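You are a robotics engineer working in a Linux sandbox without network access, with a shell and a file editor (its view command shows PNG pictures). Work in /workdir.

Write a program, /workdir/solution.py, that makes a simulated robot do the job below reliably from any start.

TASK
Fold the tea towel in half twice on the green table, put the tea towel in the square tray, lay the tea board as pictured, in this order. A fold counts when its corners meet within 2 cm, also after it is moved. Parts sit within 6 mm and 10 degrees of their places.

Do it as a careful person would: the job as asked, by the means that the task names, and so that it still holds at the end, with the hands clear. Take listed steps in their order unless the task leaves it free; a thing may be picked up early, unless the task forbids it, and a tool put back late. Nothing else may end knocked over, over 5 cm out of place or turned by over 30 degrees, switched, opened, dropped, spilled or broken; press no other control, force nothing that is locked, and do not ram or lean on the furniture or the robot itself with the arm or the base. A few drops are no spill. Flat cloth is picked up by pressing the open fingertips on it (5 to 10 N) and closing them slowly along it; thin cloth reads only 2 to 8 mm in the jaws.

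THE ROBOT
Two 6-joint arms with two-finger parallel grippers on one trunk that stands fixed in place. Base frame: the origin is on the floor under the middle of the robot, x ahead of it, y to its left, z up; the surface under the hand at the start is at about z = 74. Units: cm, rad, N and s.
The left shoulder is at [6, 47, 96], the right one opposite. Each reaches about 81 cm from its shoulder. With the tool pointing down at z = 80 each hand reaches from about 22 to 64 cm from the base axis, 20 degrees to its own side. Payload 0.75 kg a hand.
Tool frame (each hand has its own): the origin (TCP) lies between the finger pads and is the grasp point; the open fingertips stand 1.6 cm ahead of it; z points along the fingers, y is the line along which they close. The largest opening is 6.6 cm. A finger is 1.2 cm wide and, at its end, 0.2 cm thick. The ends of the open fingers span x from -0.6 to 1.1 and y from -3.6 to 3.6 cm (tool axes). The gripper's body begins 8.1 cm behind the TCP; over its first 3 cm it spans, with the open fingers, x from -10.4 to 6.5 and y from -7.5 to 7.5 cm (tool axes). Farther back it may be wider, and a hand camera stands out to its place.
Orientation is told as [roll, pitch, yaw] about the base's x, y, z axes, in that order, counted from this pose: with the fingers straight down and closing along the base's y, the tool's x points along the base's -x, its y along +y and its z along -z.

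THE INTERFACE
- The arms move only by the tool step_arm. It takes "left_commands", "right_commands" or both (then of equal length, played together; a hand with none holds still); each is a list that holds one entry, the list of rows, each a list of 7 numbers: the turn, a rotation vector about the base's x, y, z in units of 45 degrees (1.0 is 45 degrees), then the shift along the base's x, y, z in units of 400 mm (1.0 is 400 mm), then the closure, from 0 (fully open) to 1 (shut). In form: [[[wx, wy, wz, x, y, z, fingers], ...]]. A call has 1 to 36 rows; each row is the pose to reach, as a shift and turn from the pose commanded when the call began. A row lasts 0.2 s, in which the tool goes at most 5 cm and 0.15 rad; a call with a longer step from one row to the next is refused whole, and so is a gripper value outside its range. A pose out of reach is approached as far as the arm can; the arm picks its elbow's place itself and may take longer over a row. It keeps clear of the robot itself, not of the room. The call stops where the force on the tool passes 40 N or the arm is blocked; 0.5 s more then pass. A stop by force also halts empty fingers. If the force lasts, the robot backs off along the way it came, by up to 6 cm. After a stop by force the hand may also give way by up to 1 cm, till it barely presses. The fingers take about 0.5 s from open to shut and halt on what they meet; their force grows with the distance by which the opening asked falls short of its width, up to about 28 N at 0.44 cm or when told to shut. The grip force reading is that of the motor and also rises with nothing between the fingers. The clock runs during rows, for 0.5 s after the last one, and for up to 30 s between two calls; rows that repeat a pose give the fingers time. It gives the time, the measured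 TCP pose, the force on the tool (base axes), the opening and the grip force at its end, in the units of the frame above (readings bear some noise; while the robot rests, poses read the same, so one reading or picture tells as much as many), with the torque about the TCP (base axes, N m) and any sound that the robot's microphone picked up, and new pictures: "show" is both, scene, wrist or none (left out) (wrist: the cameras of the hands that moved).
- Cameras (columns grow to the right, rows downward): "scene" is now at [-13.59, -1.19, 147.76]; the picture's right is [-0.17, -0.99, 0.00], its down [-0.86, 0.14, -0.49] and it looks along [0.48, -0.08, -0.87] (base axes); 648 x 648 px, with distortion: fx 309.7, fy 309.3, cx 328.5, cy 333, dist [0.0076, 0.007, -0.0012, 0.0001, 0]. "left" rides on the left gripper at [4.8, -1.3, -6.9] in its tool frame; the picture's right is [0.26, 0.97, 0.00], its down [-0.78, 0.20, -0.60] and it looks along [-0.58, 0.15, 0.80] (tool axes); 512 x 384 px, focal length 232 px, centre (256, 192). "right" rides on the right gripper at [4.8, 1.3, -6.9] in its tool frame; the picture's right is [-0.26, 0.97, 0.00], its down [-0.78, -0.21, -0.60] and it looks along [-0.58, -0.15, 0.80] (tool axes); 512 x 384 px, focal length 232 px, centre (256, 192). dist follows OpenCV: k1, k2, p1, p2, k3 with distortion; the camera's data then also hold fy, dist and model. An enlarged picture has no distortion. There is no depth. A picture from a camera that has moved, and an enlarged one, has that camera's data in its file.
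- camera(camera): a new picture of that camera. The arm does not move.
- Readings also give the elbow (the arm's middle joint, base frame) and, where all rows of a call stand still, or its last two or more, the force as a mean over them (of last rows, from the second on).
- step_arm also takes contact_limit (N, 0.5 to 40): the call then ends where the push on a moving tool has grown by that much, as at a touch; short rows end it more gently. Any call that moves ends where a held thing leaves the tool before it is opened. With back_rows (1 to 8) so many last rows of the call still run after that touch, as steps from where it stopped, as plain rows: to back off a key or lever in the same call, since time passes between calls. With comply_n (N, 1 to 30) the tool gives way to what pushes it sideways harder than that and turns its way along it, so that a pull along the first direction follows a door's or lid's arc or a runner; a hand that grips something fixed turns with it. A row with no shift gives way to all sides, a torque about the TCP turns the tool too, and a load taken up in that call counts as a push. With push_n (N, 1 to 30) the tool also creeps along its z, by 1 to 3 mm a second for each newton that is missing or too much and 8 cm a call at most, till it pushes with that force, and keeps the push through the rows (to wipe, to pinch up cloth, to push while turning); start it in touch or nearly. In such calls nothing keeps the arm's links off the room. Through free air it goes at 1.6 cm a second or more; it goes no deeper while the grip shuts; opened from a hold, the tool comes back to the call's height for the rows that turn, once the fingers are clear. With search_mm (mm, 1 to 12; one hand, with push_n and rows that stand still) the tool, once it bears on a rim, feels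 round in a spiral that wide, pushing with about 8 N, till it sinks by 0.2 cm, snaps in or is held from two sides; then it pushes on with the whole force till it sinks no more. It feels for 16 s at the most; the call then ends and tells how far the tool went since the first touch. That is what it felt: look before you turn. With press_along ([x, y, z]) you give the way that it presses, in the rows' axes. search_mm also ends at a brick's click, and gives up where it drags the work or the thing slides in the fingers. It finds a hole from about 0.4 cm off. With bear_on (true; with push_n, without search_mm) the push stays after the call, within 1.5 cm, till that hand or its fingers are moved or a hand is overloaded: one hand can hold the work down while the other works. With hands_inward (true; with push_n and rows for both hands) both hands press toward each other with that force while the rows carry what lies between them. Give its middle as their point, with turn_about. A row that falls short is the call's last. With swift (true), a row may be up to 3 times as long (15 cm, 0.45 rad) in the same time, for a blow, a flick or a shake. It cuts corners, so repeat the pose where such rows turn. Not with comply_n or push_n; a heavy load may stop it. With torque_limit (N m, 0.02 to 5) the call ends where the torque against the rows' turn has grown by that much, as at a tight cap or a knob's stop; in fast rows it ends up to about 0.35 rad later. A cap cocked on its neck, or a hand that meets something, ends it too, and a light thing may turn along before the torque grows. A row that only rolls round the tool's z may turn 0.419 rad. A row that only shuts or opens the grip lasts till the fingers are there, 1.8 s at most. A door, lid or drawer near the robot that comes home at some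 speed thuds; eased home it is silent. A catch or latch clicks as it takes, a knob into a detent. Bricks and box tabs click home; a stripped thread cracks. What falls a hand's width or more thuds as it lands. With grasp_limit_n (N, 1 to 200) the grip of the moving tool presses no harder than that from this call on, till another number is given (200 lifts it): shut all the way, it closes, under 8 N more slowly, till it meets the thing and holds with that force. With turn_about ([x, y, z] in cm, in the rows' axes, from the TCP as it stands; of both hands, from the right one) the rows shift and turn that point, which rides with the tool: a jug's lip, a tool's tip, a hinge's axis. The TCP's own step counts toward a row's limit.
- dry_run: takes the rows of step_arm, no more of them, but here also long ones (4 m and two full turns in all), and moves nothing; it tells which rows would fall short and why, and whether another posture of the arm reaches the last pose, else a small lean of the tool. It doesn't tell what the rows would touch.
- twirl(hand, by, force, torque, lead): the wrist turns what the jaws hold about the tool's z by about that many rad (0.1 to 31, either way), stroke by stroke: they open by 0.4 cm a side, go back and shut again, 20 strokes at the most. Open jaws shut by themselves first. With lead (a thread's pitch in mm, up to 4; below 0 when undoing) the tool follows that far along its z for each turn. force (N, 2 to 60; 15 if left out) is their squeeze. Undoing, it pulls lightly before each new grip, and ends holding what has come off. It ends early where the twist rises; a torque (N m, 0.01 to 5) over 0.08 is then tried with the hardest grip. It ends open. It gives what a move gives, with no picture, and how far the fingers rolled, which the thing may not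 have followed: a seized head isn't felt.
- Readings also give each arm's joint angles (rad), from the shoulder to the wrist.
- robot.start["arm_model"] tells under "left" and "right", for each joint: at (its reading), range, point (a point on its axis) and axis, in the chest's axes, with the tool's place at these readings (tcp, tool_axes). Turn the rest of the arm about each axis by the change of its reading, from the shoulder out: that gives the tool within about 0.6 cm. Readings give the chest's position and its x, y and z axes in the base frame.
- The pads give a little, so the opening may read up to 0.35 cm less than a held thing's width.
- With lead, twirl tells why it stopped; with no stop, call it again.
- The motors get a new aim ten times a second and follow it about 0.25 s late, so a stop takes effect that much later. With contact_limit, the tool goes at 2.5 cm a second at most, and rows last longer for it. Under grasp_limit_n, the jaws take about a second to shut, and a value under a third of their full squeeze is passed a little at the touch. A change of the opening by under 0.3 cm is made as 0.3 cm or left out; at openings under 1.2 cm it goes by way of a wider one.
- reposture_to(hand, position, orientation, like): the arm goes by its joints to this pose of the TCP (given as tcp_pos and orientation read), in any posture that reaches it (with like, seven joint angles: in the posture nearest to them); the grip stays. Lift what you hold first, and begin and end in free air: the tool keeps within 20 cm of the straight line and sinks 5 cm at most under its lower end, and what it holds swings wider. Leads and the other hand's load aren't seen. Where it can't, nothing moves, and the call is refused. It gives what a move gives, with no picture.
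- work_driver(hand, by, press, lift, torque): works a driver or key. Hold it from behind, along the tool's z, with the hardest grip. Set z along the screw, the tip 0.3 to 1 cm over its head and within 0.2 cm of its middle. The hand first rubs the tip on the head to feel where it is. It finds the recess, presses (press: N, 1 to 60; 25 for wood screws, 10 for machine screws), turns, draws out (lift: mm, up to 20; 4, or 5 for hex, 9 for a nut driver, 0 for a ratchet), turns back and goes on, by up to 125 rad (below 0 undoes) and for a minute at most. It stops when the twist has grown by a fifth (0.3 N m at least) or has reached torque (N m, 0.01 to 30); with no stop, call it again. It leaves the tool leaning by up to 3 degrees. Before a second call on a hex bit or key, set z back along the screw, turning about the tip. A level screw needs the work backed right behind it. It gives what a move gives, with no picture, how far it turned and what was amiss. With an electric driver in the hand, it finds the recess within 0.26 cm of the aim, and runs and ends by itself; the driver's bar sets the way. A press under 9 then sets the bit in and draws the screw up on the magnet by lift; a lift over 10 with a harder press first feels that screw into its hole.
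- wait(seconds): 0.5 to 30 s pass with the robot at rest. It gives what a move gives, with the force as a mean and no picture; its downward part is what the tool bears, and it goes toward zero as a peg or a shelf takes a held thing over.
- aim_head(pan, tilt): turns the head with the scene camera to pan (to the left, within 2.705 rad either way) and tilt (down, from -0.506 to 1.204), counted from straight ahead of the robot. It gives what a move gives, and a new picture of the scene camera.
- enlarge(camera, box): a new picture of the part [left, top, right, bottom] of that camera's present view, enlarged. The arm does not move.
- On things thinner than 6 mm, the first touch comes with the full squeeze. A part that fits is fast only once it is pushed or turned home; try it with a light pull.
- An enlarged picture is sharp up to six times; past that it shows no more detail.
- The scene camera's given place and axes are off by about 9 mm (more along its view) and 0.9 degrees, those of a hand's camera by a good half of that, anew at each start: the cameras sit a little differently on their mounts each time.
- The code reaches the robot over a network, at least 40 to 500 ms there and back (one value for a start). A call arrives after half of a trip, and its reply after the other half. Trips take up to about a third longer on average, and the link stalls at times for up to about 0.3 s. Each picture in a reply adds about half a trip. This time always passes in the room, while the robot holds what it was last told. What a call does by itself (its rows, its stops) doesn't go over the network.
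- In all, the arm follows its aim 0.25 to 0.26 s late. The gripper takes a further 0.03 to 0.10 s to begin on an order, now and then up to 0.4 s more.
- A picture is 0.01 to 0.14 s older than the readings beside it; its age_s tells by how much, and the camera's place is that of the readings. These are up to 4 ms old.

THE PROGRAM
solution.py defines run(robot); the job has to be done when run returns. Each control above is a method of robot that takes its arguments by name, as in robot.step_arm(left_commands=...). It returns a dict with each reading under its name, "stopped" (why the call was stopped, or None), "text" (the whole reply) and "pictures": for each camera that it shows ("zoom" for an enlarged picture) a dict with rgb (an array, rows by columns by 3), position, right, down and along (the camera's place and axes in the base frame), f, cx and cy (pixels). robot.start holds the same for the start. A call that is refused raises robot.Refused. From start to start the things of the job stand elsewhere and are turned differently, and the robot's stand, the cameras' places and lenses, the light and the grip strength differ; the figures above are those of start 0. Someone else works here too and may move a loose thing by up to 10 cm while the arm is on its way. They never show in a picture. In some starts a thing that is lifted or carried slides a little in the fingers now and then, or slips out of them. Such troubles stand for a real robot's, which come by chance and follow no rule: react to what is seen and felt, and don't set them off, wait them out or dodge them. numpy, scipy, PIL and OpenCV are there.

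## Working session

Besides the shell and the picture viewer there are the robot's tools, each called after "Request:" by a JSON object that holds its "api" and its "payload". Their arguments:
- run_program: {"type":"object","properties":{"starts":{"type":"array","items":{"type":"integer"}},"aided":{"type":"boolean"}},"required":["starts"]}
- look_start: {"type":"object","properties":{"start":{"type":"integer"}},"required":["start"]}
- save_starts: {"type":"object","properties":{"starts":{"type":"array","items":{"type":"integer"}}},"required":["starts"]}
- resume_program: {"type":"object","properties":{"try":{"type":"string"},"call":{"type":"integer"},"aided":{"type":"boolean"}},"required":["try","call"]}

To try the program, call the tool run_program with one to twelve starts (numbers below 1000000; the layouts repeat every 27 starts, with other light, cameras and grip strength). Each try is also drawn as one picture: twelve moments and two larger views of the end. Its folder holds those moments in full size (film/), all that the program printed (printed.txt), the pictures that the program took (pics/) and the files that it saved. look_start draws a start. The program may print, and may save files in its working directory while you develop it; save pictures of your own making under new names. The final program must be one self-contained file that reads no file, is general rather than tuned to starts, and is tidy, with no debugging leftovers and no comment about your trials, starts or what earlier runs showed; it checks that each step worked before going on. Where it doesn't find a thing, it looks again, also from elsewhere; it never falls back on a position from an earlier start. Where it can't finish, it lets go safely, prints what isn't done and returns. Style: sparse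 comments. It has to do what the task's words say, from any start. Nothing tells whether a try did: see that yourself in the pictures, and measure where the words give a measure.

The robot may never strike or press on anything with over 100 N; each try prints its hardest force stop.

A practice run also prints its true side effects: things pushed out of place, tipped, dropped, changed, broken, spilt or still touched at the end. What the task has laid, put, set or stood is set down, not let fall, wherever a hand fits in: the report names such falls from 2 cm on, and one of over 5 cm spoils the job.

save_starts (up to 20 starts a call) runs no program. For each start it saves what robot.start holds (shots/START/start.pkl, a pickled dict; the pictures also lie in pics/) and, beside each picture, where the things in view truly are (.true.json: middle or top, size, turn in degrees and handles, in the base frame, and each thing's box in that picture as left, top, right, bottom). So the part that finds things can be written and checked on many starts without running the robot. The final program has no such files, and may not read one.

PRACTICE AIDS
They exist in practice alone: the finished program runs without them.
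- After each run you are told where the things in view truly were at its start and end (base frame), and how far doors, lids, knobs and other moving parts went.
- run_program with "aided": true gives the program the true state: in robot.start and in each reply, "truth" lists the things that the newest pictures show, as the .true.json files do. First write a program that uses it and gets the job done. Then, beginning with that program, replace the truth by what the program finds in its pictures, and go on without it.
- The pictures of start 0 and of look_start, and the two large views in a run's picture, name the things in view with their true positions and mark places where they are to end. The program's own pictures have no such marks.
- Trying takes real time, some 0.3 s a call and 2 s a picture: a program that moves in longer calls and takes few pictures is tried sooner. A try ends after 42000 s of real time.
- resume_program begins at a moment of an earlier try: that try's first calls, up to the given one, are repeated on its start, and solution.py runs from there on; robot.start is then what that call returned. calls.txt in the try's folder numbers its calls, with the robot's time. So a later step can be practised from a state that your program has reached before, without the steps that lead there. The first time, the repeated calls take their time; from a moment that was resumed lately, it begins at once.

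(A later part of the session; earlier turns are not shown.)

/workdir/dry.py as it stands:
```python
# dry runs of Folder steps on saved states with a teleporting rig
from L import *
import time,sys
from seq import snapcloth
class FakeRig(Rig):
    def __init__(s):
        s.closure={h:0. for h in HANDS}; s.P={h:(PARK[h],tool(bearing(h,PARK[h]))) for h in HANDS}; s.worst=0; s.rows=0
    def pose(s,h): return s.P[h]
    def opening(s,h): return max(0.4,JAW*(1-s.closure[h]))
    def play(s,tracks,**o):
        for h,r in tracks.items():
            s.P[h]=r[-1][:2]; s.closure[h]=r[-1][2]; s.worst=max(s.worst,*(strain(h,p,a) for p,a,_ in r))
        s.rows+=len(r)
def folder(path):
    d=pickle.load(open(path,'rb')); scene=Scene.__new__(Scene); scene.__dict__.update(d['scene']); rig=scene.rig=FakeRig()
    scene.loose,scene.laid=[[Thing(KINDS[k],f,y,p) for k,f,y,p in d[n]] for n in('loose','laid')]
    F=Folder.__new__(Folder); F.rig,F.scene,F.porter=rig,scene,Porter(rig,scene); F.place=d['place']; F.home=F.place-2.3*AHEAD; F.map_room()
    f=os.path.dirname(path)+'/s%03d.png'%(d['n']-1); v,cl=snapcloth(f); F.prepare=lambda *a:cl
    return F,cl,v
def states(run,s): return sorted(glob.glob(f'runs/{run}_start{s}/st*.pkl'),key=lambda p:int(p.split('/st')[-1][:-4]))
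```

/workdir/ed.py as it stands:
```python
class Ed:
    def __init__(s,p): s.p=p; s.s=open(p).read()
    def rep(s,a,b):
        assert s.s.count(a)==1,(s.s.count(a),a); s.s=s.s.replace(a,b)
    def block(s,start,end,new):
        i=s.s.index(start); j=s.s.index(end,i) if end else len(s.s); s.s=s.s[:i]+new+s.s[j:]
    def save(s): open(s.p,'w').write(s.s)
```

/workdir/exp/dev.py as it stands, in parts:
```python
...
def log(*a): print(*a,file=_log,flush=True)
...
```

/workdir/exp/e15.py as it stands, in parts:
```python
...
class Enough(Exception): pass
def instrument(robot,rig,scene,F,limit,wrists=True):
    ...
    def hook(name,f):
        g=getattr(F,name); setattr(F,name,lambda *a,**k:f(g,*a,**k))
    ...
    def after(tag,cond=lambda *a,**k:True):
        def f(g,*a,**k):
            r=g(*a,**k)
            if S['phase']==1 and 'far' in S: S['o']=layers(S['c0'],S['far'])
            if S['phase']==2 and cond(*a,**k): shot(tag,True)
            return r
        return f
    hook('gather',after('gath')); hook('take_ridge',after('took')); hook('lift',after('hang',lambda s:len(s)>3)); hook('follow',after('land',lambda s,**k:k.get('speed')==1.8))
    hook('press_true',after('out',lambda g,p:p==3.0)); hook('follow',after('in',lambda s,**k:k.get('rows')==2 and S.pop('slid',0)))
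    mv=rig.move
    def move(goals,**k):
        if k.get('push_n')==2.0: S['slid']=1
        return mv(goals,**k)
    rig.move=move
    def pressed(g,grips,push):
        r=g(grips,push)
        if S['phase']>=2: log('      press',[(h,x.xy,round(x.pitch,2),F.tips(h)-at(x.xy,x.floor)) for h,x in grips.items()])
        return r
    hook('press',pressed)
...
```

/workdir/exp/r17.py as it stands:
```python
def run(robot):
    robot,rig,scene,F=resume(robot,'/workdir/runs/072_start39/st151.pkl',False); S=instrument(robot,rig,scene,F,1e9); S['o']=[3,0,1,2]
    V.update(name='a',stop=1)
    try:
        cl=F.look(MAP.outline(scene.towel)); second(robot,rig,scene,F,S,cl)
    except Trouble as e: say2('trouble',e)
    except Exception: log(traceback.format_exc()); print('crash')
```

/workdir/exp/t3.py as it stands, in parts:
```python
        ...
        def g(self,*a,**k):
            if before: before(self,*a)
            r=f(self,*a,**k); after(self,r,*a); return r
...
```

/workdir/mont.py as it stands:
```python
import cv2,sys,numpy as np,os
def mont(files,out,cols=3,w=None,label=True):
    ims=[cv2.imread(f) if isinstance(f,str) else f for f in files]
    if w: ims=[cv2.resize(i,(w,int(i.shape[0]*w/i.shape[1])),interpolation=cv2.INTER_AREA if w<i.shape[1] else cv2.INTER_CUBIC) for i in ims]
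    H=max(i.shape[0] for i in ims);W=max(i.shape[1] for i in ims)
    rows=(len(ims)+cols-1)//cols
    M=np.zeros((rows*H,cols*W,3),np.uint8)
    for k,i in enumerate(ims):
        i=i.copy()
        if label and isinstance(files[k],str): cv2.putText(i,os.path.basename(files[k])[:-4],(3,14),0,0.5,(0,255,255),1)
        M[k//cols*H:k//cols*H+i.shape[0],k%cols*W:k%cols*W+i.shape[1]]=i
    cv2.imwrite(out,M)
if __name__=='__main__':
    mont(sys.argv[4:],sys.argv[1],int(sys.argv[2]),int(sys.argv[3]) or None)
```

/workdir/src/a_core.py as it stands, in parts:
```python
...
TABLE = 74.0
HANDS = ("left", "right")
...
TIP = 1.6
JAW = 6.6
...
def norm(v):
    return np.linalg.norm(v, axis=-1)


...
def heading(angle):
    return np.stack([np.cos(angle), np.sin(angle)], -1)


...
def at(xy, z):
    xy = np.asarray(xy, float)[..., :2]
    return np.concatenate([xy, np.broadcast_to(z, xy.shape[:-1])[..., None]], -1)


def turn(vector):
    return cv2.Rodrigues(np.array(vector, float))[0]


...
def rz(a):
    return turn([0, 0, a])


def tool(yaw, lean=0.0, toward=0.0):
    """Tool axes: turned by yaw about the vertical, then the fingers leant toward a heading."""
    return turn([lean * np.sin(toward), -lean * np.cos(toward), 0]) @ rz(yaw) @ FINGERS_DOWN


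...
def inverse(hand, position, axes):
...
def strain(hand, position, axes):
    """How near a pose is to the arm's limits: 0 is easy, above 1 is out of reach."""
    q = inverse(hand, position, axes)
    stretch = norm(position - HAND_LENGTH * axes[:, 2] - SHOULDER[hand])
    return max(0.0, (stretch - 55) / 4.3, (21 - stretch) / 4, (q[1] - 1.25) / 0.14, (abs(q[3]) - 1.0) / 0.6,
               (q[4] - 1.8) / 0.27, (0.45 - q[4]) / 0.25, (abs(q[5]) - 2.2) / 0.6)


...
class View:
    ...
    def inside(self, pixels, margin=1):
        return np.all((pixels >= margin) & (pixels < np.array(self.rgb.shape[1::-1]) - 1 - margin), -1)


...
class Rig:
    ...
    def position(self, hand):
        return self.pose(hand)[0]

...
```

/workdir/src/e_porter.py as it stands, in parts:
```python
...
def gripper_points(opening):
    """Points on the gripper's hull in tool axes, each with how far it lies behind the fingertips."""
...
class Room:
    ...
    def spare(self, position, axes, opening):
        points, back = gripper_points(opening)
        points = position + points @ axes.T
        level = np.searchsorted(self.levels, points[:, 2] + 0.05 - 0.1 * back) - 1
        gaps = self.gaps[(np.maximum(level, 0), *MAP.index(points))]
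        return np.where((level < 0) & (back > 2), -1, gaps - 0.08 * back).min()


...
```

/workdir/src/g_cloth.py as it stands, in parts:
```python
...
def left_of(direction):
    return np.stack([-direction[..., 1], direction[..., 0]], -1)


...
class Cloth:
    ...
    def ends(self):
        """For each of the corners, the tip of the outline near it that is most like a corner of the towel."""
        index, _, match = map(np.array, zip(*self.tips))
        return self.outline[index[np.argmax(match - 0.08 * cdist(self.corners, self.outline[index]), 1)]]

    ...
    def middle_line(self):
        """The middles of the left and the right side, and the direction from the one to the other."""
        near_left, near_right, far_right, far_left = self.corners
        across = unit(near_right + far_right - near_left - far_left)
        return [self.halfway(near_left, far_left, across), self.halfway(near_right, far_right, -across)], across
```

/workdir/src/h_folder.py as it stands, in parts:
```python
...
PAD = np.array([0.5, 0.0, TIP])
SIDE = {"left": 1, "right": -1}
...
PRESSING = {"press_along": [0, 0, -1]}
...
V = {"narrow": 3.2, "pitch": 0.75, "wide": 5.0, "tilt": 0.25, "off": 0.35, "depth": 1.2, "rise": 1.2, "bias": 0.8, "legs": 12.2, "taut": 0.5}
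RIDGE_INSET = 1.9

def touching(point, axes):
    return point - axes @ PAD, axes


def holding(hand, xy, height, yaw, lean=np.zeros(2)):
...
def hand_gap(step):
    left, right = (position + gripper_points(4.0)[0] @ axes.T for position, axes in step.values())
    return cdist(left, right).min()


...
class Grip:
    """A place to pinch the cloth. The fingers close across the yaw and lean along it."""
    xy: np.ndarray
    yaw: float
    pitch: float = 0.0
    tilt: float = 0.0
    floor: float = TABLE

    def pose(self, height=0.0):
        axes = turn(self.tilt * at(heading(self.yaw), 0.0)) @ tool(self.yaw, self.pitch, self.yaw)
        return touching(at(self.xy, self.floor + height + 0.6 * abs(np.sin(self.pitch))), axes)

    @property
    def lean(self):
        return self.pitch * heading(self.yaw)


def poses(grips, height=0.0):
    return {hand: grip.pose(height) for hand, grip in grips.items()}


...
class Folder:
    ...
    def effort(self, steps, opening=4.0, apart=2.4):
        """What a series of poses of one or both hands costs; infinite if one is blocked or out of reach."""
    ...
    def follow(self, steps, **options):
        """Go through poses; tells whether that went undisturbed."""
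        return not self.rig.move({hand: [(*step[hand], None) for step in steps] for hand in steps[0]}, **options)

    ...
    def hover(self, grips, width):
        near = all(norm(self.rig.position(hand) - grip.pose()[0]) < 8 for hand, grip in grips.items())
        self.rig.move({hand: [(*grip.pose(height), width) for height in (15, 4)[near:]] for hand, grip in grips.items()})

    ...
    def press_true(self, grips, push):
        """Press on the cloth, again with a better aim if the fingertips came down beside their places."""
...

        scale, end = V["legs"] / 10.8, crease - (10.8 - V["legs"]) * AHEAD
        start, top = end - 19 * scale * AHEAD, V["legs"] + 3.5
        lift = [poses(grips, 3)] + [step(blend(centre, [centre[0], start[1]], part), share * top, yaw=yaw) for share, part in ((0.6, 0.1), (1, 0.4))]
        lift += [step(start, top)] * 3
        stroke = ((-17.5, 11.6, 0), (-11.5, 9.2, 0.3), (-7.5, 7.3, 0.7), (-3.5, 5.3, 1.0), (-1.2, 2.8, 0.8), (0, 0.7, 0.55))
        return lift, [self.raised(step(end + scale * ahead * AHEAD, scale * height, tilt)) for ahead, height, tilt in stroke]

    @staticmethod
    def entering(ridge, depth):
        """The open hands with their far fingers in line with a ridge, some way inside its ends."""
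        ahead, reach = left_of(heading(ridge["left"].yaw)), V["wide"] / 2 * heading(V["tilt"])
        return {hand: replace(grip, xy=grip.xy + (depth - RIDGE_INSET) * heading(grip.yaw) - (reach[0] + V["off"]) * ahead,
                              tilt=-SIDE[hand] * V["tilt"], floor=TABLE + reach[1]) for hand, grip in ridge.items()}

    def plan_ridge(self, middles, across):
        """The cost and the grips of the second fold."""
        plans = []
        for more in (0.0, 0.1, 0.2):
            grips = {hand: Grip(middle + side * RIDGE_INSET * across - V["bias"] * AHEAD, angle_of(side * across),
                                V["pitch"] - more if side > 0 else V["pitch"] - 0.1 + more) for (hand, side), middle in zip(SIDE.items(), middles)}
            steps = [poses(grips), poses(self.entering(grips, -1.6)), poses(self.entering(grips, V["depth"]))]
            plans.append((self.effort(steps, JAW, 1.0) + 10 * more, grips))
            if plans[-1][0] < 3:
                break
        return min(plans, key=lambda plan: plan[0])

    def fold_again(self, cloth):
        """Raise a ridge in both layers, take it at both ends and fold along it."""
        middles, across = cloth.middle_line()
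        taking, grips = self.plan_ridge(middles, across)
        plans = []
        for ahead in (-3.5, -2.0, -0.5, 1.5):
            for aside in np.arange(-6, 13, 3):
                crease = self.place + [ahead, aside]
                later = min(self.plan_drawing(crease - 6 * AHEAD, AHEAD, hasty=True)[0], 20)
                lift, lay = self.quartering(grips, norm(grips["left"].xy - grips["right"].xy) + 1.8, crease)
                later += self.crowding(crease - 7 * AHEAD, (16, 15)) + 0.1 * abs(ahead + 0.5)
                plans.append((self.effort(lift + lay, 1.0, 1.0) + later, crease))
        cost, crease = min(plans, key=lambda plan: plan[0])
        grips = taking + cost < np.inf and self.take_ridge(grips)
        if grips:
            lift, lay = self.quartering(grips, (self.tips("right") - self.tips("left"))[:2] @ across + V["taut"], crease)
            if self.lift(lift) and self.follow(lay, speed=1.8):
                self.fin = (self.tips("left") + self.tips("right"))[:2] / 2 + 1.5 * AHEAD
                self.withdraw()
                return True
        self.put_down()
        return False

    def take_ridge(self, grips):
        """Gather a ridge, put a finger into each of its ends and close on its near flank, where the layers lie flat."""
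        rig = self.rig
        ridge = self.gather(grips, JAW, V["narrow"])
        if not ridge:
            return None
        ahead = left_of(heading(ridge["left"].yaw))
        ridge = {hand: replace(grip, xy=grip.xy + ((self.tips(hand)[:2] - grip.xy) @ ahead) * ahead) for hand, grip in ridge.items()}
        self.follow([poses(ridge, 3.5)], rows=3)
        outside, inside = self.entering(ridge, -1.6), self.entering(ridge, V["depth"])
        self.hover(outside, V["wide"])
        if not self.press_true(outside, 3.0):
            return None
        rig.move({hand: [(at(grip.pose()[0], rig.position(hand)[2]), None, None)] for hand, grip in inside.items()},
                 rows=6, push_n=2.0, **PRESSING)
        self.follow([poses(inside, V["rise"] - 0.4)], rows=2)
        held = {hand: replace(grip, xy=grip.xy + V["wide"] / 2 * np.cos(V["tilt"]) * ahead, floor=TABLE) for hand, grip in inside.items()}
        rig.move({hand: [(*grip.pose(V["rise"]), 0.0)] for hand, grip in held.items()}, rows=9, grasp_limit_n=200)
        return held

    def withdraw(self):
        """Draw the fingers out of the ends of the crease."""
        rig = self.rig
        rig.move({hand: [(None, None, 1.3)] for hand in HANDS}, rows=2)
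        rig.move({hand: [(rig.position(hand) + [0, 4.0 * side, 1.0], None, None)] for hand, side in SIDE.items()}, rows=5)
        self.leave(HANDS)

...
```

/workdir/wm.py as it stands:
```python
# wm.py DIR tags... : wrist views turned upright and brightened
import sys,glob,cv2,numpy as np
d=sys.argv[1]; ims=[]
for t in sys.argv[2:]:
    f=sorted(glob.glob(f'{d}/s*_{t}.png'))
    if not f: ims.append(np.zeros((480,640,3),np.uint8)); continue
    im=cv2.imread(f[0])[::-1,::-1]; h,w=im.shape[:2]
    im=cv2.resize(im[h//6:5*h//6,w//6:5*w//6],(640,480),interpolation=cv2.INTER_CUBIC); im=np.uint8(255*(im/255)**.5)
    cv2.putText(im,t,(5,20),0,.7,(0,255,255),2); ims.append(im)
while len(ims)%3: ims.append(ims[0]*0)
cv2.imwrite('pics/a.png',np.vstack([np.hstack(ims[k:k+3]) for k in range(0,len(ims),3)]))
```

```bash
cd /workdir && for s in 3 30 57 84 12 39 21 48 95; do echo "== $s"; grep -A60 LAYERS runs/072_start$s/log.txt | grep -E "fold1|fold2|SNAP (gath|took|hang|land) |tips|abs|T\(" | sed -e 's/SNAP \([a-z]*\) .*jaws/\1 jaws/' -e 's/array//g' | cut -c1-170 | paste -sd' ' | sed -e 's/#[0-9]* t=[0-9.]* rt=[0-9]*/\n/g' -e 's/  */ /g' -e 's/>>>/\n>>>/g' | cut -c1-300; done
```

```text
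== 3

>>> fold1 right near T-A [-0.5 0.7 0.1] far U-B [-0.2 0.5 0.1] top 1.3 
 gath jaws [2.59, 2.59] tips [('left', ([41.4 , 3.22, 0.49])), ('right', ([42.11, -7.25, 0.51]))] T(12.5,0.0,z0.2) A(12.1,0.5,z0.1) B(-12.4,0.0,z0.2) U(-12.0,-0.5,z0.4) top 2.5 abs TU 41.51 24.5 AB 41.91 24.5 
 gath jaws [2.56, 2.57] tips [('left', ([41.54, 3.06, 0.47])), ('right', ([42.08, -7.36, 0.51]))] T(10.8,0.5,z0.2) A(10.2,0.7,z0.1) B(-10.8,-0.3,z0.2) U(-10.2,-0.8,z0.3) top 3.7 abs TU 41.66 21.0 AB 42.16 21.0 
 gath jaws [0.4, 0.68] tips [('left', ([41.8 , 2.77, 0.48])), ('right', ([42.68, -6.83, 0.48]))] T(8.6,-0.1,z0.3) A(8.4,0.3,z0.1) B(-9.0,0.2,z0.1) U(-8.1,-0.4,z0.3) top 5.1 abs TU 42.71 16.7 AB 43.26 17.4 
 hang jaws [0.4, 0.67] tips [('left', ([25.62, 5.33, 10.8 ])), ('right', ([25.47, -5.27, 10.71]))] T(1.8,-0.5,z3.7) A(1.7,-0.7,z3.8) B(-2.5,1.2,z0.1) U(-1.2,-0.0,z0.8) top 15.3 abs TU 25.36 3.0 AB 26.06 4.2 
 land jaws [0.4, 0.61] tips [('left', ([38.59, 4.9 , 1.37])), ('right', ([38.61, -4.94, 1.13]))] T(1.0,-0.8,z1.0) A(0.9,-0.8,z0.5) B(0.0,1.3,z0.1) U(-2.1,0.4,z0.1) top 5.5 abs TU 32.81 3.1 AB 31.81 0.9 
>>> fold2 A 3.8 T(1.3,-0.9,z0.6) A(1.0,-0.9,z0.3) B(-0.1,1.3,z0.1) U(-2.2,0.4,z0.1) top 3.1
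== 30

>>> fold1 right near T-A [0. 0.6 0.2] far U-B [0. 0.2 0.1] top 1.4 
 gath jaws [2.39, 2.42] tips [('left', ([41.62, 3.75, 0.52])), ('right', ([41.29, -7.31, 0.45]))] T(12.3,-0.4,z0.4) A(12.3,0.1,z0.2) B(-12.3,0.3,z0.3) U(-12.3,0.1,z0.4) top 2.9 abs TU 41.74 24.6 AB 41.74 24.6 
 gath jaws [0.39, 0.86] tips [('left', ([41.69, 3.37, 0.54])), ('right', ([41.62, -6.94, 0.51]))] T(9.2,-0.3,z0.3) A(9.2,-0.0,z0.2) B(-9.6,0.5,z0.1) U(-8.9,-0.0,z0.2) top 4.3 abs TU 41.99 18.1 AB 42.34 18.8 
 hang jaws [0.39, 0.78] tips [('left', ([25.82, 5.67, 12.33])), ('right', ([25.99, -5.44, 12.34]))] T(1.4,-0.1,z3.8) A(1.1,0.1,z3.6) B(-1.3,0.5,z0.5) U(-1.2,-0.6,z2.2) top 16.1 abs TU 24.74 2.6 AB 24.94 2.4 
 land jaws [0.39, 0.52] tips [('left', ([41.68, 5.28, 1.32])), ('right', ([41.62, -5.38, 1.22]))] T(-1.0,0.0,z0.9) A(-1.0,0.0,z0.8) B(1.9,0.5,z0.1) U(-0.0,-0.5,z0.1) top 4.8 abs TU 32.19 -0.9 AB 31.19 -2.9 
>>> fold2 B 3.1 T(-1.0,0.1,z1.0) A(-0.9,-0.0,z0.8) B(1.9,0.5,z0.1) U(0.0,-0.5,z0.1) top 2.6
== 57

>>> fold1 right near T-A [0.4 0.4 0.2] far U-B [ 0.3 -0.3 0. ] top 1.3 
 gath jaws [2.77, 2.74] tips [('left', ([41.59, 2.58, 0.46])), ('right', ([41.15, -7.42, 0.43]))] T(12.9,-0.6,z0.2) A(13.3,-0.3,z0.1) B(-12.9,0.4,z0.1) U(-13.1,0.5,z0.2) top 2.2 abs TU 42.12 26.0 AB 41.82 26.2 
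 gath jaws [1.81, 1.81] tips [('left', ([41.99, 2.53, 0.42])), ('right', ([41.37, -7.34, 0.42]))] T(11.5,-0.3,z0.2) A(11.8,-0.0,z0.1) B(-11.5,0.2,z0.1) U(-11.7,0.2,z0.2) top 3.0 abs TU 42.42 23.2 AB 42.17 23.3 
 took jaws [0.78, 0.37] tips [('left', ([42.17, 2.58, 0.41])), ('right', ([41.49, -7.26, 0.44]))] T(11.1,-0.2,z0.2) A(11.4,-0.1,z0.1) B(-11.2,0.2,z0.1) U(-11.4,0.2,z0.2) top 2.9 abs TU 42.37 22.5 AB 42.12 22.6 
 hang jaws [0.55, 0.37] tips [('left', ([21.14, 2.4 , 14.32])), ('right', ([21.42, -8.42, 14.3 ]))] T(1.3,0.3,z3.0) A(1.2,0.8,z2.8) B(-1.2,-0.5,z2.5) U(-1.3,-0.7,z2.5) top 16.8 abs TU 20.12 2.6 AB 20.12 2.4 
 land jaws [0.52, 0.33] tips [('left', ([40.79, 2.24, 1.35])), ('right', ([40.6 , -8.19, 1.43]))] T(0.0,0.2,z0.7) A(0.2,0.3,z0.6) B(0.2,-0.1,z0.3) U(-0.4,-0.4,z0.2) top 3.4 abs TU 29.12 0.4 AB 28.72 0.0 
>>> fold2 C 1.0 T(-0.1,0.1,z0.8) A(0.3,0.3,z0.6) B(0.2,-0.1,z0.4) U(-0.4,-0.4,z0.3) top 1.8 
>>> tray 3.1 T(-1.2,1.7,z1.4) A(0.6,0.0,z1.4) B(0.4,-0.7,z1.0) U(0.2,-1.0,z0.9) top 3.3
== 84

>>> fold1 right near T-A [-0.1 1.1 0.1] far U-B [0.4 0.2 0.2] top 1.5 
 gath jaws [2.86, 2.77] tips [('left', ([41.54, 3.72, 0.44])), ('right', ([41.84, -7.25, 0.47]))] T(13.2,-0.3,z0.2) A(13.1,0.7,z0.1) B(-13.0,-0.0,z0.1) U(-13.2,-0.2,z0.3) top 2.2 abs TU 41.67 26.4 AB 41.62 26.1 
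 gath jaws [1.21, 1.34] tips [('left', ([41.93, 3.6 , 0.46])), ('right', ([42.15, -7.11, 0.47]))] T(11.5,0.5,z0.2) A(11.8,1.5,z0.1) B(-11.6,-0.9,z0.1) U(-11.8,-1.2,z0.3) top 2.1 abs TU 41.72 23.3 AB 41.47 23.4 
 hang jaws [0.92, 0.37] tips [('left', ([24.22, 5.82, 14.55])), ('right', ([24.51, -5.5 , 14.27]))] T(1.7,-3.5,z3.1) A(2.3,4.4,z0.1) B(-4.4,2.2,z0.2) U(0.3,-3.2,z1.5) top 15.9 abs TU 24.37 1.4 AB 26.42 6.7 
 land jaws [0.65, 0.35] tips [('left', ([43.63, 5.35, 1.22])), ('right', ([43.18, -5.54, 1.3 ]))] T(-1.7,-3.5,z0.3) A(3.7,3.9,z0.6) B(-2.3,3.1,z0.1) U(0.2,-3.5,z0.3) top 3.5 abs TU 31.02 -1.9 AB 29.57 6.0 
>>> fold2 D 9.3 T(-1.7,-3.6,z0.2) A(3.8,3.9,z0.6) B(-2.3,3.1,z0.1) U(0.2,-3.5,z0.3) top 3.1
== 12

>>> fold1 right near T-A [-0.5 0.6 0.2] far U-B [-0.4 0.3 0.1] top 2.1 
 gath jaws [2.48, 2.56] tips [('left', ([41.84, 2.77, 0.43])), ('right', ([42.28, -7.54, 0.51]))] T(12.6,-0.3,z0.2) A(12.1,-0.1,z0.1) B(-12.7,0.5,z0.1) U(-12.0,-0.1,z0.2) top 2.8 abs TU 42.13 24.6 AB 42.73 24.8 
 gath jaws [2.56, 2.54] tips [('left', ([41.59, 2.71, 0.46])), ('right', ([42.05, -7.72, 0.5 ]))] T(10.6,-0.2,z0.2) A(10.1,-0.0,z0.1) B(-10.8,0.4,z0.1) U(-10.0,-0.1,z0.2) top 4.1 abs TU 42.43 20.6 AB 43.08 20.9 
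 gath jaws [0.83, 0.74] tips [('left', ([41.83, 2.46, 0.4 ])), ('right', ([42.38, -7.42, 0.51]))] T(8.4,-0.0,z0.2) A(7.9,-0.0,z0.1) B(-8.7,0.4,z0.1) U(-7.5,-0.3,z0.2) top 4.3 abs TU 42.48 15.9 AB 43.33 16.6 
 hang jaws [0.79, 0.65] tips [('left', ([29.05, 10.99, 10.96])), ('right', ([28.82, 0.09, 10.8 ]))] T(0.5,-0.1,z3.5) A(0.2,-0.2,z3.5) B(0.3,0.6,z0.6) U(-1.1,-0.4,z2.1) top 14.5 abs TU 28.83 1.6 AB 28.28 -0.1 
 land jaws [0.79, 0.65] tips [('left', ([42.04, 10.96, 2.65])), ('right', ([42.21, 0.65, 1.1 ]))] T(-0.9,-0.5,z0.6) A(-1.0,-0.3,z0.4) B(1.9,0.8,z0.6) U(0.0,-0.1,z0.1) top 5.4 abs TU 34.88 -0.9 AB 33.98 -2.9 
>>> fold2 A 3.1 T(-1.0,-0.3,z0.8) A(-1.0,-0.3,z0.6) B(1.9,0.8,z0.6) U(0.0,-0.1,z0.2) top 2.3
== 39

>>> fold1 right near T-A [-0.1 0.4 0.2] far U-B [-0.1 0.4 0.1] top 1.3 
 gath jaws [2.48, 2.48] tips [('left', ([41.46, 3.32, 0.47])), ('right', ([41.64, -7.82, 0.48]))] T(12.3,-0.4,z0.4) A(12.3,-0.2,z0.2) B(-12.4,0.6,z0.1) U(-12.2,0.2,z0.2) top 2.8 abs TU 42.22 24.5 AB 42.32 24.7 
 gath jaws [0.36, 0.3] tips [('left', ([41.67, 3.16, 0.47])), ('right', ([41.76, -7.6 , 0.5 ]))] T(10.2,-0.4,z0.4) A(10.0,-0.4,z0.2) B(-10.6,0.7,z0.1) U(-9.6,0.0,z0.2) top 4.3 abs TU 41.97 19.8 AB 42.57 20.6 
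 hang jaws [0.36, 0.3] tips [('left', ([25.9 , 11.48, 12.26])), ('right', ([25.75, -0.07, 12.26]))] T(1.2,-0.4,z2.3) A(1.0,-0.2,z2.0) B(-0.8,0.7,z0.7) U(-1.4,-0.0,z2.0) top 16.0 abs TU 25.57 2.6 AB 25.37 1.8 
 land jaws [0.36, 0.3] tips [('left', ([41.53, 11.24, 3.41])), ('right', ([41.9 , 0.03, 1.55]))] T(0.1,-0.5,z0.7) A(-0.0,-0.5,z0.5) B(0.7,1.0,z0.2) U(-0.7,-0.1,z0.3) top 6.5 abs TU 32.67 0.8 AB 32.02 -0.7 
>>> fold2 B 1.9 T(0.1,-0.5,z0.7) A(0.1,-0.4,z0.6) B(0.7,1.1,z0.2) U(-0.8,-0.1,z0.3) top 2.1 
>>> tray 3.1 T(-1.3,-0.8,z1.1) A(0.3,-0.5,z1.2) B(1.1,1.1,z0.8) U(-0.1,0.2,z0.6) top 3.2
== 21

>>> fold1 right near T-A [ 0.4 -0.1 1. ] far U-B [ 0. -0.2 0.2] top 1.2 
 gath jaws [2.8, 2.83] tips [('left', ([41.76, 3.13, 0.47])), ('right', ([41.25, -6.45, 0.45]))] T(12.9,0.0,z1.2) A(13.2,-0.3,z0.1) B(-13.3,0.2,z0.1) U(-12.9,0.1,z0.3) top 2.0 abs TU 42.29 25.8 AB 42.34 26.5 
 gath jaws [2.03, 2.0] tips [('left', ([41.75, 2.83, 0.48])), ('right', ([41.59, -6.32, 0.48]))] T(11.8,-0.0,z1.2) A(12.1,-0.4,z0.1) B(-12.4,0.4,z0.1) U(-11.6,0.1,z0.2) top 2.7 abs TU 42.49 23.4 AB 42.74 24.5 
 took jaws [0.99, 0.49] tips [('left', ([41.64, 2.8 , 0.47])), ('right', ([41.7 , -6.22, 0.5 ]))] T(11.4,-0.3,z1.2) A(11.7,-0.7,z0.1) B(-12.4,1.0,z0.1) U(-10.8,0.0,z0.1) top 2.9 abs TU 42.49 22.2 AB 43.14 24.1 
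 hang jaws [0.36, 0.46] tips [('left', ([21.55, 10.56, 14.52])), ('right', ([21.61, 0.87, 14.42]))] T(1.0,-0.6,z2.9) A(0.3,-1.0,z2.6) B(-0.1,2.0,z0.2) U(-1.3,-0.4,z2.8) top 16.9 abs TU 21.34 2.3 AB 21.09 0.4 
 land jaws [0.36, 0.45] tips [('left', ([40.36, 10.45, 3.89])), ('right', ([40.3 , 1.07, 1.25]))] T(-0.6,-0.6,z1.1) A(-0.4,-1.0,z0.2) B(2.4,2.4,z0.2) U(-1.6,-0.8,z0.1) top 6.0 abs TU 30.49 1.0 AB 28.39 -2.8 
>>> fold2 C 5.0 T(-0.5,-0.6,z1.1) A(-0.4,-1.0,z0.1) B(2.3,2.4,z0.2) U(-1.6,-0.8,z0.1) top 2.0
== 48

>>> fold1 right near T-A [-0.3 0.8 0.1] far U-B [-0.1 0.4 0.1] top 1.4 
 gath jaws [2.73, 2.76] tips [('left', ([43.12, 0.31, 0.51])), ('right', ([ 43.38, -10.97, 0.39]))] T(13.2,-0.4,z0.2) A(13.0,0.4,z0.1) B(-13.3,0.1,z0.1) U(-13.1,-0.2,z0.2) top 2.6 abs TU 43.52 26.3 AB 43.72 26.3 
 gath jaws [0.99, 0.65] tips [('left', ([43.35, 0.03, 0.51])), ('right', ([ 43.83, -10.9 , 0.41]))] T(12.2,-0.3,z0.2) A(12.0,0.2,z0.1) B(-12.2,0.3,z0.1) U(-11.9,-0.1,z0.2) top 2.9 abs TU 44.02 24.1 AB 44.27 24.2 
 hang jaws [0.96, 0.34] tips [('left', ([21.62, 11.83, 14.29])), ('right', ([22.03, -0. , 14.24]))] T(3.2,-3.3,z2.4) A(-0.6,0.6,z0.1) B(-1.8,4.3,z0.1) U(-0.7,-1.6,z1.4) top 16.6 abs TU 22.12 3.9 AB 24.57 1.2 
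 land jaws [0.96, 0.34] tips [('left', ([40.15, 11.37, 2.46])), ('right', ([40.2 , 0.14, 1.24]))] T(-0.2,-3.0,z0.1) A(2.2,-0.0,z0.1) B(-1.6,5.2,z0.1) U(-0.3,-2.1,z0.1) top 3.6 abs TU 28.82 0.1 AB 28.27 3.8 
>>> fold2 D 8.6 T(-0.4,-3.2,z0.1) A(2.3,-0.0,z0.1) B(-1.5,5.3,z0.1) U(-0.2,-2.0,z0.1) top 2.6
== 95

>>> fold1 right near T-A [-0.3 0.9 0.2] far U-B [0.2 0. 0.1] top 1.4 
 gath jaws [2.87, 2.94] tips [('left', ([42.8 , 3.58, 0.51])), ('right', ([42.78, -7.35, 0.49]))] T(13.2,-0.1,z0.3) A(13.1,0.7,z0.1) B(-13.1,-0.2,z0.1) U(-13.2,-0.3,z0.2) top 2.0 abs TU 43.01 26.4 AB 43.01 26.2 
 gath jaws [0.36, 0.36] tips [('left', ([43.31, 3.43, 0.52])), ('right', ([42.92, -7.01, 0.46]))] T(11.5,0.4,z0.3) A(11.4,0.8,z0.1) B(-12.0,-0.3,z0.1) U(-11.1,-0.8,z0.2) top 2.9 abs TU 43.11 22.6 AB 43.61 23.4 
 hang jaws [0.36, 0.34] tips [('left', ([23.67, 14.61, 14.31])), ('right', ([23.55, 3.41, 14.36]))] T(1.2,0.4,z2.8) A(0.2,1.1,z2.8) B(0.6,-0.4,z1.5) U(-2.0,-1.2,z2.8) top 16.7 abs TU 22.71 3.2 AB 21.91 -0.4 
 land jaws [0.36, 0.36] tips [('left', ([42.72, 14.29, 3.02])), ('right', ([42.7 , 3.58, 1.07]))] T(0.3,0.4,z0.7) A(0.0,1.1,z0.5) B(1.2,-0.1,z0.6) U(-1.5,-1.4,z0.2) top 5.3 abs TU 32.11 1.8 AB 30.91 -1.2 
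>>> fold2 D 2.9 T(0.3,0.4,z0.8) A(-0.0,1.0,z0.5) B(1.2,-0.1,z0.6) U(-1.4,-1.4,z0.2) top 2.7 
>>> tray 4.2 T(-2.2,0.3,z1.3) A(-1.2,0.6,z0.9) B(1.6,-0.6,z1.2) U(1.8,-0.3,z0.7) top 4.4
```

```bash
cd /workdir
sed -n 1,60p src/e_porter.py
```

```text
# ---------------------------------------------------------------- planning grasps and ways

LEANS = np.radians([0, 10, 20, 30, 38, 45, 50, 55, 60])
YAWS = np.radians(np.arange(0, 360, 10))


@cache
def gripper_points(opening):
    """Points on the gripper's hull in tool axes, each with how far it lies behind the fingertips."""
    points = [[x, side * (opening / 2 + y), TIP - back] for back in (0, 0.7, 1.4, 2.2, 3.5, 5, 6.5, 8) for side in (1, -1)
              for x in (-0.6 - 0.1 * back, 0, 0.6 + 0.22 * back) for y in (0, 0.3 + 0.33 * back)]
    points += [[x, y, -6.4] for x in (3.0, 6.5) for y in (-2.5, 0, 2.5)]
    points += [[x, y, z] for x in (-3.5, 0, 3.5) for y in (-7.5, -5.2, 5.2, 7.5) for z in (-8.1, -12)]
    points += [[x, y, z] for z, back in ((-8.1, -10.4), (-10.7, -10.4), (-13.3, -12.3), (-16, -12.3))
               for x in np.linspace(back, 6.5, 8) for y in (-3.3, 0, 3.3)]
    points += [[x, y, z] for x in (-5, 0, 5) for y in (-4, 0, 4) for z in (-19, -22.5)]
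    return np.array(points), np.minimum(TIP - np.array(points)[:, 2], 9)


class Room:
    """Tells how far the gripper stays from a map of heights."""

    def __init__(self, heights):
        self.levels = TABLE + np.r_[np.arange(0, 10, 0.25), 20]
        self.gaps = np.stack([MAP.distance_to(heights > level + 0.01) for level in self.levels]) - MAP.step / 2

    def spare(self, position, axes, opening):
        points, back = gripper_points(opening)
        points = position + points @ axes.T
        level = np.searchsorted(self.levels, points[:, 2] + 0.05 - 0.1 * back) - 1
        gaps = self.gaps[(np.maximum(level, 0), *MAP.index(points))]
        return np.where((level < 0) & (back > 2), -1, gaps - 0.08 * back).min()


def grasp_pose(thing, lean, yaw):
    kind, axes = thing.kind, tool(yaw, lean, yaw)
    height = kind.grip + (0.1 if kind is POT else 0.3) * np.sin(lean)
    return thing.foot + height * UP + (kind.depth - TIP) * axes[:, 2], axes


def grasp_costs(hand, thing, room):
    """What each grasp costs, by lean and by yaw from the thing's own; infinite if blocked or out of reach."""
    costs = np.full((len(LEANS), len(YAWS)), np.inf)
    distance = norm((thing.foot - SHOULDER[hand])[:2])
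    off = np.abs(wrap(thing.yaw + YAWS - bearing(hand, thing.foot)))
    for row, lean in enumerate(LEANS):
        near_enough = np.hypot(distance - 22 * np.sin(lean) * np.cos(off), 20 * np.sin(lean) * np.sin(off)) < 60
        for column in np.flatnonzero(near_enough & (off < (1.5 if row and distance > 40 else 2.7))):
            position, axes = grasp_pose(thing, lean, thing.yaw + YAWS[column])
            spare = room.spare(position, axes, thing.kind.jaws())
            effort = strain(hand, position, axes) if spare > 0.1 else 1
            if effort < 1:
                costs[row, column] = 1.5 * effort ** 2 + 3 * max(0, 1 - spare) + 0.15 * off[column]
    return costs + LEANS[:, None] * (1.5 if thing.kind in (CUP, INFUSER, LID) else 2.5)


@dataclass
class Plan:
```

```bash
cd /workdir && cat > p.py <<'EOF'
from ed import Ed
e=Ed('src/h_folder.py')
e.block('V = {','\n\n\ndef touching','V = {"narrow": 4.7, "pitch": 0.75, "wide": 4.2, "roll": 1.45, "off": 0.2, "depth": 1.6, "rise": 0.9, "bias": 0.85, "legs": 12.0, "taut": 0.5}\nRIDGE_INSET = 1.5')
e.rep('''    floor: float = TABLE

    def pose(self, height=0.0):
        axes = turn(self.tilt * at(heading(self.yaw), 0.0)) @ tool(self.yaw, self.pitch, self.yaw)
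''','''    floor: float = TABLE
    roll: float = 0.0

    def pose(self, height=0.0):
        axes = turn(self.tilt * at(heading(self.yaw), 0.0)) @ tool(self.yaw, self.pitch, self.yaw) @ rz(self.roll)
''')
e.block('    @staticmethod\n    def entering','    def plan_ridge','''    @staticmethod
    def scooping(ridge, depth, roll, width):
        """The hands rolled over their far fingers, which lie in line with a ridge some way inside its ends."""
        ahead, grips = left_of(heading(ridge["left"].yaw)), {}
        for hand, side in SIDE.items():
            grip = replace(ridge[hand], roll=-side * roll)
            tip = at(grip.xy + (depth - RIDGE_INSET) * heading(grip.yaw) - V["off"] * ahead, TABLE - 0.3 * np.sin(roll))
            middle = tip + grip.pose()[1] @ (PAD - [0, side * width / 2, TIP])
            grips[hand] = replace(grip, xy=middle[:2], floor=middle[2])
        return grips

''')
e.rep('''poses(self.entering(grips, -1.6)), poses(self.entering(grips, V["depth"]))]''','''*(poses(self.scooping(grips, depth, V["roll"], V["wide"])) for depth in (-1.5, V["depth"]))]''')
e.rep('self.effort(steps, JAW, 1.0) + 10 * more','self.effort(steps[:1], JAW, 1.0) + self.effort(steps[1:], V["wide"]) + 10 * more')
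e.block('        outside, inside = self.entering','    def withdraw','''        outside, inside = (self.scooping(ridge, depth, V["roll"], V["wide"]) for depth in (-1.5, V["depth"]))
        self.hover(outside, V["wide"])
        if not self.press_true(outside, 3.0):
            return None
        rig.move({hand: [(at(grip.pose()[0], rig.position(hand)[2]), None, None)] for hand, grip in inside.items()},
                 rows=6, push_n=2.0, **PRESSING)
        self.follow([poses(inside, 0.3)], rows=2)
        self.follow([poses(self.scooping(ridge, V["depth"], roll, V["wide"]), V["rise"]) for roll in np.linspace(V["roll"], 0.2, 4)[1:]])
        held = self.scooping(ridge, V["depth"], 0.0, 0.0)
        rig.move({hand: [(*grip.pose(V["rise"] + 0.4), 0.0)] for hand, grip in held.items()}, rows=9, grasp_limit_n=200)
        return held

''')
e.rep('''norm(grips["left"].xy - grips["right"].xy) + 1.8, crease)''','''norm(grips["left"].xy - grips["right"].xy) + 1.0, crease)''')
e.save()
e=Ed('exp/e15.py')
e.rep("    mv=rig.move\n","    hook('follow',after('roll',lambda s,**k:len(s)==3 and not k))\n    mv=rig.move\n")
e.save()
EOF
python3 p.py && ./build.sh exp/t3.py exp/e15.py exp/r17.py && cat > d6.py <<'EOF'
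from dry import *
for s,n in ((39,151),(57,202),(21,215),(48,190),(12,153)):
    F,cl,v=folder(f'runs/072_start{s}/st{n}.pkl'); F.fin=None
    m,a=cl.middle_line(); c,g=F.plan_ridge(m,a); t=time.time()
    sc=F.scooping(g,-1.5,V['roll'],V['wide'])
    for h in HANDS:
        p,A=sc[h].pose(); print('  ',h,inverse(h,p,A),round(strain(h,p,A),2),round(F.room.spare(p,A,V['wide']),2),[(p+A@[0,s_*V['wide']/2,TIP]-at(m[h=='right'],TABLE)) for s_ in (1,-1)],'low',(p+gripper_points(V['wide'])[0]@A.T)[:,2].min()-TABLE)
    r=F.fold_again(cl); print(s,np.round(m,1).tolist(),c,[x.pitch for x in g.values()],r,F.rig.worst,F.rig.rows,F.fin,time.time()-t, 'gap',hand_gap(poses(g)))
EOF
python3 d6.py
```

```text
   left [-0.67  0.94  1.48 -1.27  0.6   0.52] 0.45 5.19 [array([-1.02,  1.5 ,  0.11]), array([-1.58, -1.54,  2.95])] low -0.14111575195282455
   right [ 0.61  0.86  1.6   1.15  0.57 -0.46] 0.24 6.19 [array([-1.53,  1.83,  2.59]), array([-1.08, -1.5 ,  0.07])] low -0.15869095868649197
39 [[41.8, 4.5], [41.9, -9.9]] 0.5528308741156734 [0.75, 0.65] True 0.623309387864552 170 [44.7  5.6] 0.7027418613433838 gap 7.237186116915196
   left [-0.66  0.95  1.46 -1.24  0.63  0.52] 0.39 4.77 [array([-0.97,  1.51,  0.11]), array([-1.63, -1.51,  2.95])] low -0.14111575195282455
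   right [ 0.63  0.86  1.62  1.18  0.53 -0.45] 0.3 9.15 [array([-1.46,  1.85,  2.59]), array([-1.13, -1.49,  0.07])] low -0.15869095868649197
57 [[42.0, 4.8], [41.6, -9.4]] 0.4204703519715137 [0.75, 0.65] True 0.4610456830107372 172 [43.2 -3. ] 0.715301513671875 gap 7.086156227326537
   left [-0.66  0.92  1.52 -1.3   0.59  0.56] 0.51 3.16 [array([-1.05,  1.5 ,  0.11]), array([-1.56, -1.55,  2.95])] low -0.14111575195282455
   right [ 0.64  0.88  1.56  1.12  0.57 -0.42] 0.2 7.12 [array([-1.55,  1.82,  2.59]), array([-1.05, -1.5 ,  0.07])] low -0.15869095868649197
21 [[41.7, 5.6], [41.8, -8.6]] 0.7125110354627888 [0.75, 0.65] True 0.6238442969937346 171 [43.2  5.8] 0.6960151195526123 gap 7.0345775074068095
   left [-0.71  1.01  1.34 -1.19  0.59  0.37] 0.31 3.02 [array([-1.05,  1.5 ,  0.11]), array([-1.55, -1.55,  2.95])] low -0.14111575195282455
   right [ 0.53  0.86  1.6   1.1   0.63 -0.5 ] 0.17 3.12 [array([-1.56,  1.82,  2.59]), array([-1.05, -1.5 ,  0.07])] low -0.15869095868649197
48 [[43.2, 1.6], [43.6, -12.8]] 0.23380170200668196 [0.75, 0.65] True 0.6987064222133925 172 [43.2  5.8] 0.6970586776733398 gap 7.240484501055263
   left [-0.68  0.94  1.5  -1.3   0.58  0.53] 0.49 5.17 [array([-1.05,  1.5 ,  0.11]), array([-1.55, -1.55,  2.95])] low -0.14111575195282455
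   right [ 0.61  0.87  1.59  1.13  0.58 -0.46] 0.22 6.48 [array([-1.56,  1.82,  2.59]), array([-1.05, -1.5 ,  0.07])] low -0.15869095868649197
12 [[41.7, 4.6], [41.8, -9.7]] 0.6636244120671722 [0.75, 0.65] True 0.6334500035645682 170 [44.7  5.6] 0.7193217277526855 gap 7.135609457613823
```

Request:
{"api": "resume_program", "payload": {"try": "072_start39", "call": 151, "aided": true}}

```text
start 39: the program ran to its end; ended at 333 s after 61 calls; force stops 0; side effects: none; picture: runs/074_start39/film.png
truly, at the start (base frame, cm): tea towel middle [51.9, -4.1, 75.9], its own corners [[40.7, 2.4, 74.1], [49.9, -7.0, 74.1], [60.7, -13.7, 74.1], [59.0, 7.4, 74.1]], 41% lying open; green table top [58.8, 20.0, 74.0], turned 90.0 degrees; basket top [60.7, 28.7, 74.5], turned -91.0 degrees; bamboo tea board middle [45.1, -38.1, 75.1], turned -93.0 degrees; cup stand middle [30.6, 36.6, 74.6], turned -101.0 degrees; celadon cup middle [43.6, 34.9, 76.0], turned -97.0 degrees; cup stand middle [42.5, 22.1, 74.6], turned 40.0 degrees; celadon cup middle [44.8, 10.2, 76.0], turned -109.0 degrees; cup stand middle [30.8, 19.5, 74.6], turned -65.0 degrees; celadon cup middle [34.9, 2.5, 76.0], turned -146.0 degrees; small clay pot middle [77.4, -43.5, 76.8], turned -147.0 degrees; steel infuser middle [60.8, -20.6, 75.8], turned 132.0 degrees; clay lid middle [47.4, -21.7, 75.5], turned -87.0 degrees; square tray middle [60.7, 28.7, 75.5], turned -91.0 degrees; thumb nut middle [35.8, 43.0, 74.5], turned -90.0 degrees; thumb nut middle [30.8, 43.0, 74.5], turned -90.0 degrees
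truly, at the end (base frame, cm): tea towel middle [39.1, 6.0, 74.5], its own corners [[33.1, 12.3, 74.6], [31.1, 12.5, 74.3], [32.4, 13.4, 74.1], [33.7, 12.6, 74.8]], 27% lying open; green table top [58.8, 20.0, 74.0], turned 90.0 degrees; basket top [60.7, 28.7, 74.5], turned -91.0 degrees; bamboo tea board middle [45.1, -38.1, 75.1], turned -93.0 degrees; cup stand middle [30.6, 36.6, 74.6], turned -101.0 degrees; celadon cup middle [43.6, 34.9, 76.0], turned -97.0 degrees; cup stand middle [42.5, 22.1, 74.6], turned 40.0 degrees; celadon cup middle [46.3, 28.4, 76.0], turned -92.0 degrees; cup stand middle [30.8, 19.5, 74.6], turned -65.0 degrees; celadon cup middle [35.0, 26.8, 76.0], turned -126.0 degrees; small clay pot middle [77.4, -43.5, 76.8], turned -147.0 degrees; steel infuser middle [60.8, -20.6, 75.8], turned 132.0 degrees; clay lid middle [47.4, -21.7, 75.5], turned -87.0 degrees; thumb nut middle [30.8, 43.0, 74.5], turned -90.0 degrees; thumb nut middle [30.8, 48.0, 74.5], turned -90.0 degrees; thumb nut middle [35.8, 43.0, 74.5], turned -90.0 degrees
fold2 a 2.6 T(-1.1,0.1,z0.8) A(-0.5,0.4,z0.6) B(1.5,0.2,z0.3) U(0.2,-0.7,z0.1) top 2.5
```

```bash
cd /workdir && cat > f2.sh <<'EOF'
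#!/bin/bash
# f2.sh DIR : fold-2 part of a log, short
awk '/LAYERS/{b=""} {b=b"\n"$0} END{print b}' $1/log.txt | grep -vE "SNAP [a-z]+[LR] |STATE|area|SNAP \[" | sed -e 's/SNAP \([a-z]*\) .*jaws/\1 jaws/' -e 's/array//g' -e "s/'left', //g" -e "s/'right', //g" -e 's/[][()]//g' | paste -sd' ' | sed -e 's/#\([0-9]*\) t=[0-9.]* rt=[0-9]*/\n\1/g' -e 's/  */ /g' -e 's/>>>/\n>>>/g' -e 's/ press /\n   press /g' | cut -c1-260
EOF
chmod +x f2.sh; R=$(ls -d runs/* | tail -1); echo $R; ./f2.sh $R; python3 wm.py $R gathL outL inL rollL tookL landL gathR outR inR rollR tookR landR; cp pics/a.png pics/b.png;  python3 mont.py pics/a.png 4 450 $R/s*_{gath,out,in,roll,took,hang,land}.png $(ls $R/s???.png | tail -1)
```

```text
runs/074_start39

   press 40.93, 3. , 0.75, -0.13, 0.16, 0.49, 41.08, -8.4 , 0.65, 0.22, 0.04, 0.56
   press 40.91, -8.43, 0.65, -0.18, -0.2 , 0.5
   press 41.19, -8.25, 0.65, -0.47, -0.4 , 0.52 
166 gath jaws 4.55, 4.55 tips 41.01, 2.91, 0.46, 40.87, -8.64, 0.52 T13.3,-0.3,z0.4 A13.3,-0.2,z0.2 B-13.3,0.5,z0.1 U-13.2,0.2,z0.2 top 2.3 abs TU 42.22 26.5 AB 42.27 26.6
   press 40.08, 4.41, 0.75, -0.34, 0.54, 0.48, 39.9 , -9.76, 0.65, -0.05, -0.31, 0.61
   press 40.36, 3.99, 0.75, -0.33, 0.41, 0.49 
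178 out jaws 4.22, 4.19 tips 40.03, 4.4 , 1.57, 39.91, -9.99, 1.55 T13.3,-0.3,z0.4 A13.2,-0.1,z0.2 B-13.4,0.4,z0.1 U-13.2,0.2,z0.2 top 2.3 abs TU 42.07 26.6 AB 42.17 26.6 
183 in jaws 4.26, 4.22 tips 39.82, 1.18, 1.71, 39.98, -6.57, 1.51 T13.5,-0.3,z0.4 A13.4,-0.1,z0.2 B-13.4,0.4,z0.1 U-13.3,0.2,z0.2 top 2.5 abs TU 41.97 26.8 AB 42.07 26.8 
187 roll jaws 4.26, 4.22 tips 38.75, 2.91, 1.09, 38.34, -8.33, 1.1 T13.5,-0.3,z0.4 A13.4,-0.1,z0.2 B-13.4,0.4,z0.1 U-13.3,0.2,z0.2 top 3.2 abs TU 41.97 26.8 AB 42.07 26.8 
191 took jaws 0.26, 0.26 tips 40.71, 3.22, 1.23, 40.66, -8.53, 1.39 T12.5,-0.0,z0.4 A12.5,-0.0,z0.2 B-12.6,0.2,z0.1 U-12.4,-0.1,z0.2 top 3.4 abs TU 43.22 24.9 AB 43.32 25.1 
196 hang jaws 0.26, 0.26 tips 22.28, 11.91, 15.47, 22.31, -0.66, 15.53 T0.4,-0.3,z5.1 A0.2,0.5,z4.2 B-0.1,0.4,z1.9 U-0.4,-0.5,z3.1 top 17.6 abs TU 21.27 0.8 AB 21.17 0.4 
200 land jaws 0.23, 0.26 tips 43.03, 11.64, 3.61, 43.04, -0.41, 1.45 T-1.2,0.0,z0.8 A-0.5,0.4,z0.7 B1.5,0.2,z0.3 U0.2,-0.7,z0.1 top 5.6 abs TU 33.07 -1.4 AB 32.07 -2.0 #152-206 t=328.4 rt=788 fold_again -> True 
>>> fold2 a 2.6 T-1.1,0.1,z0.8 A-0.5,0.4,z0.6 B1.5,0.2,z0.3 U0.2,-0.7,z0.1 top 2.5
```

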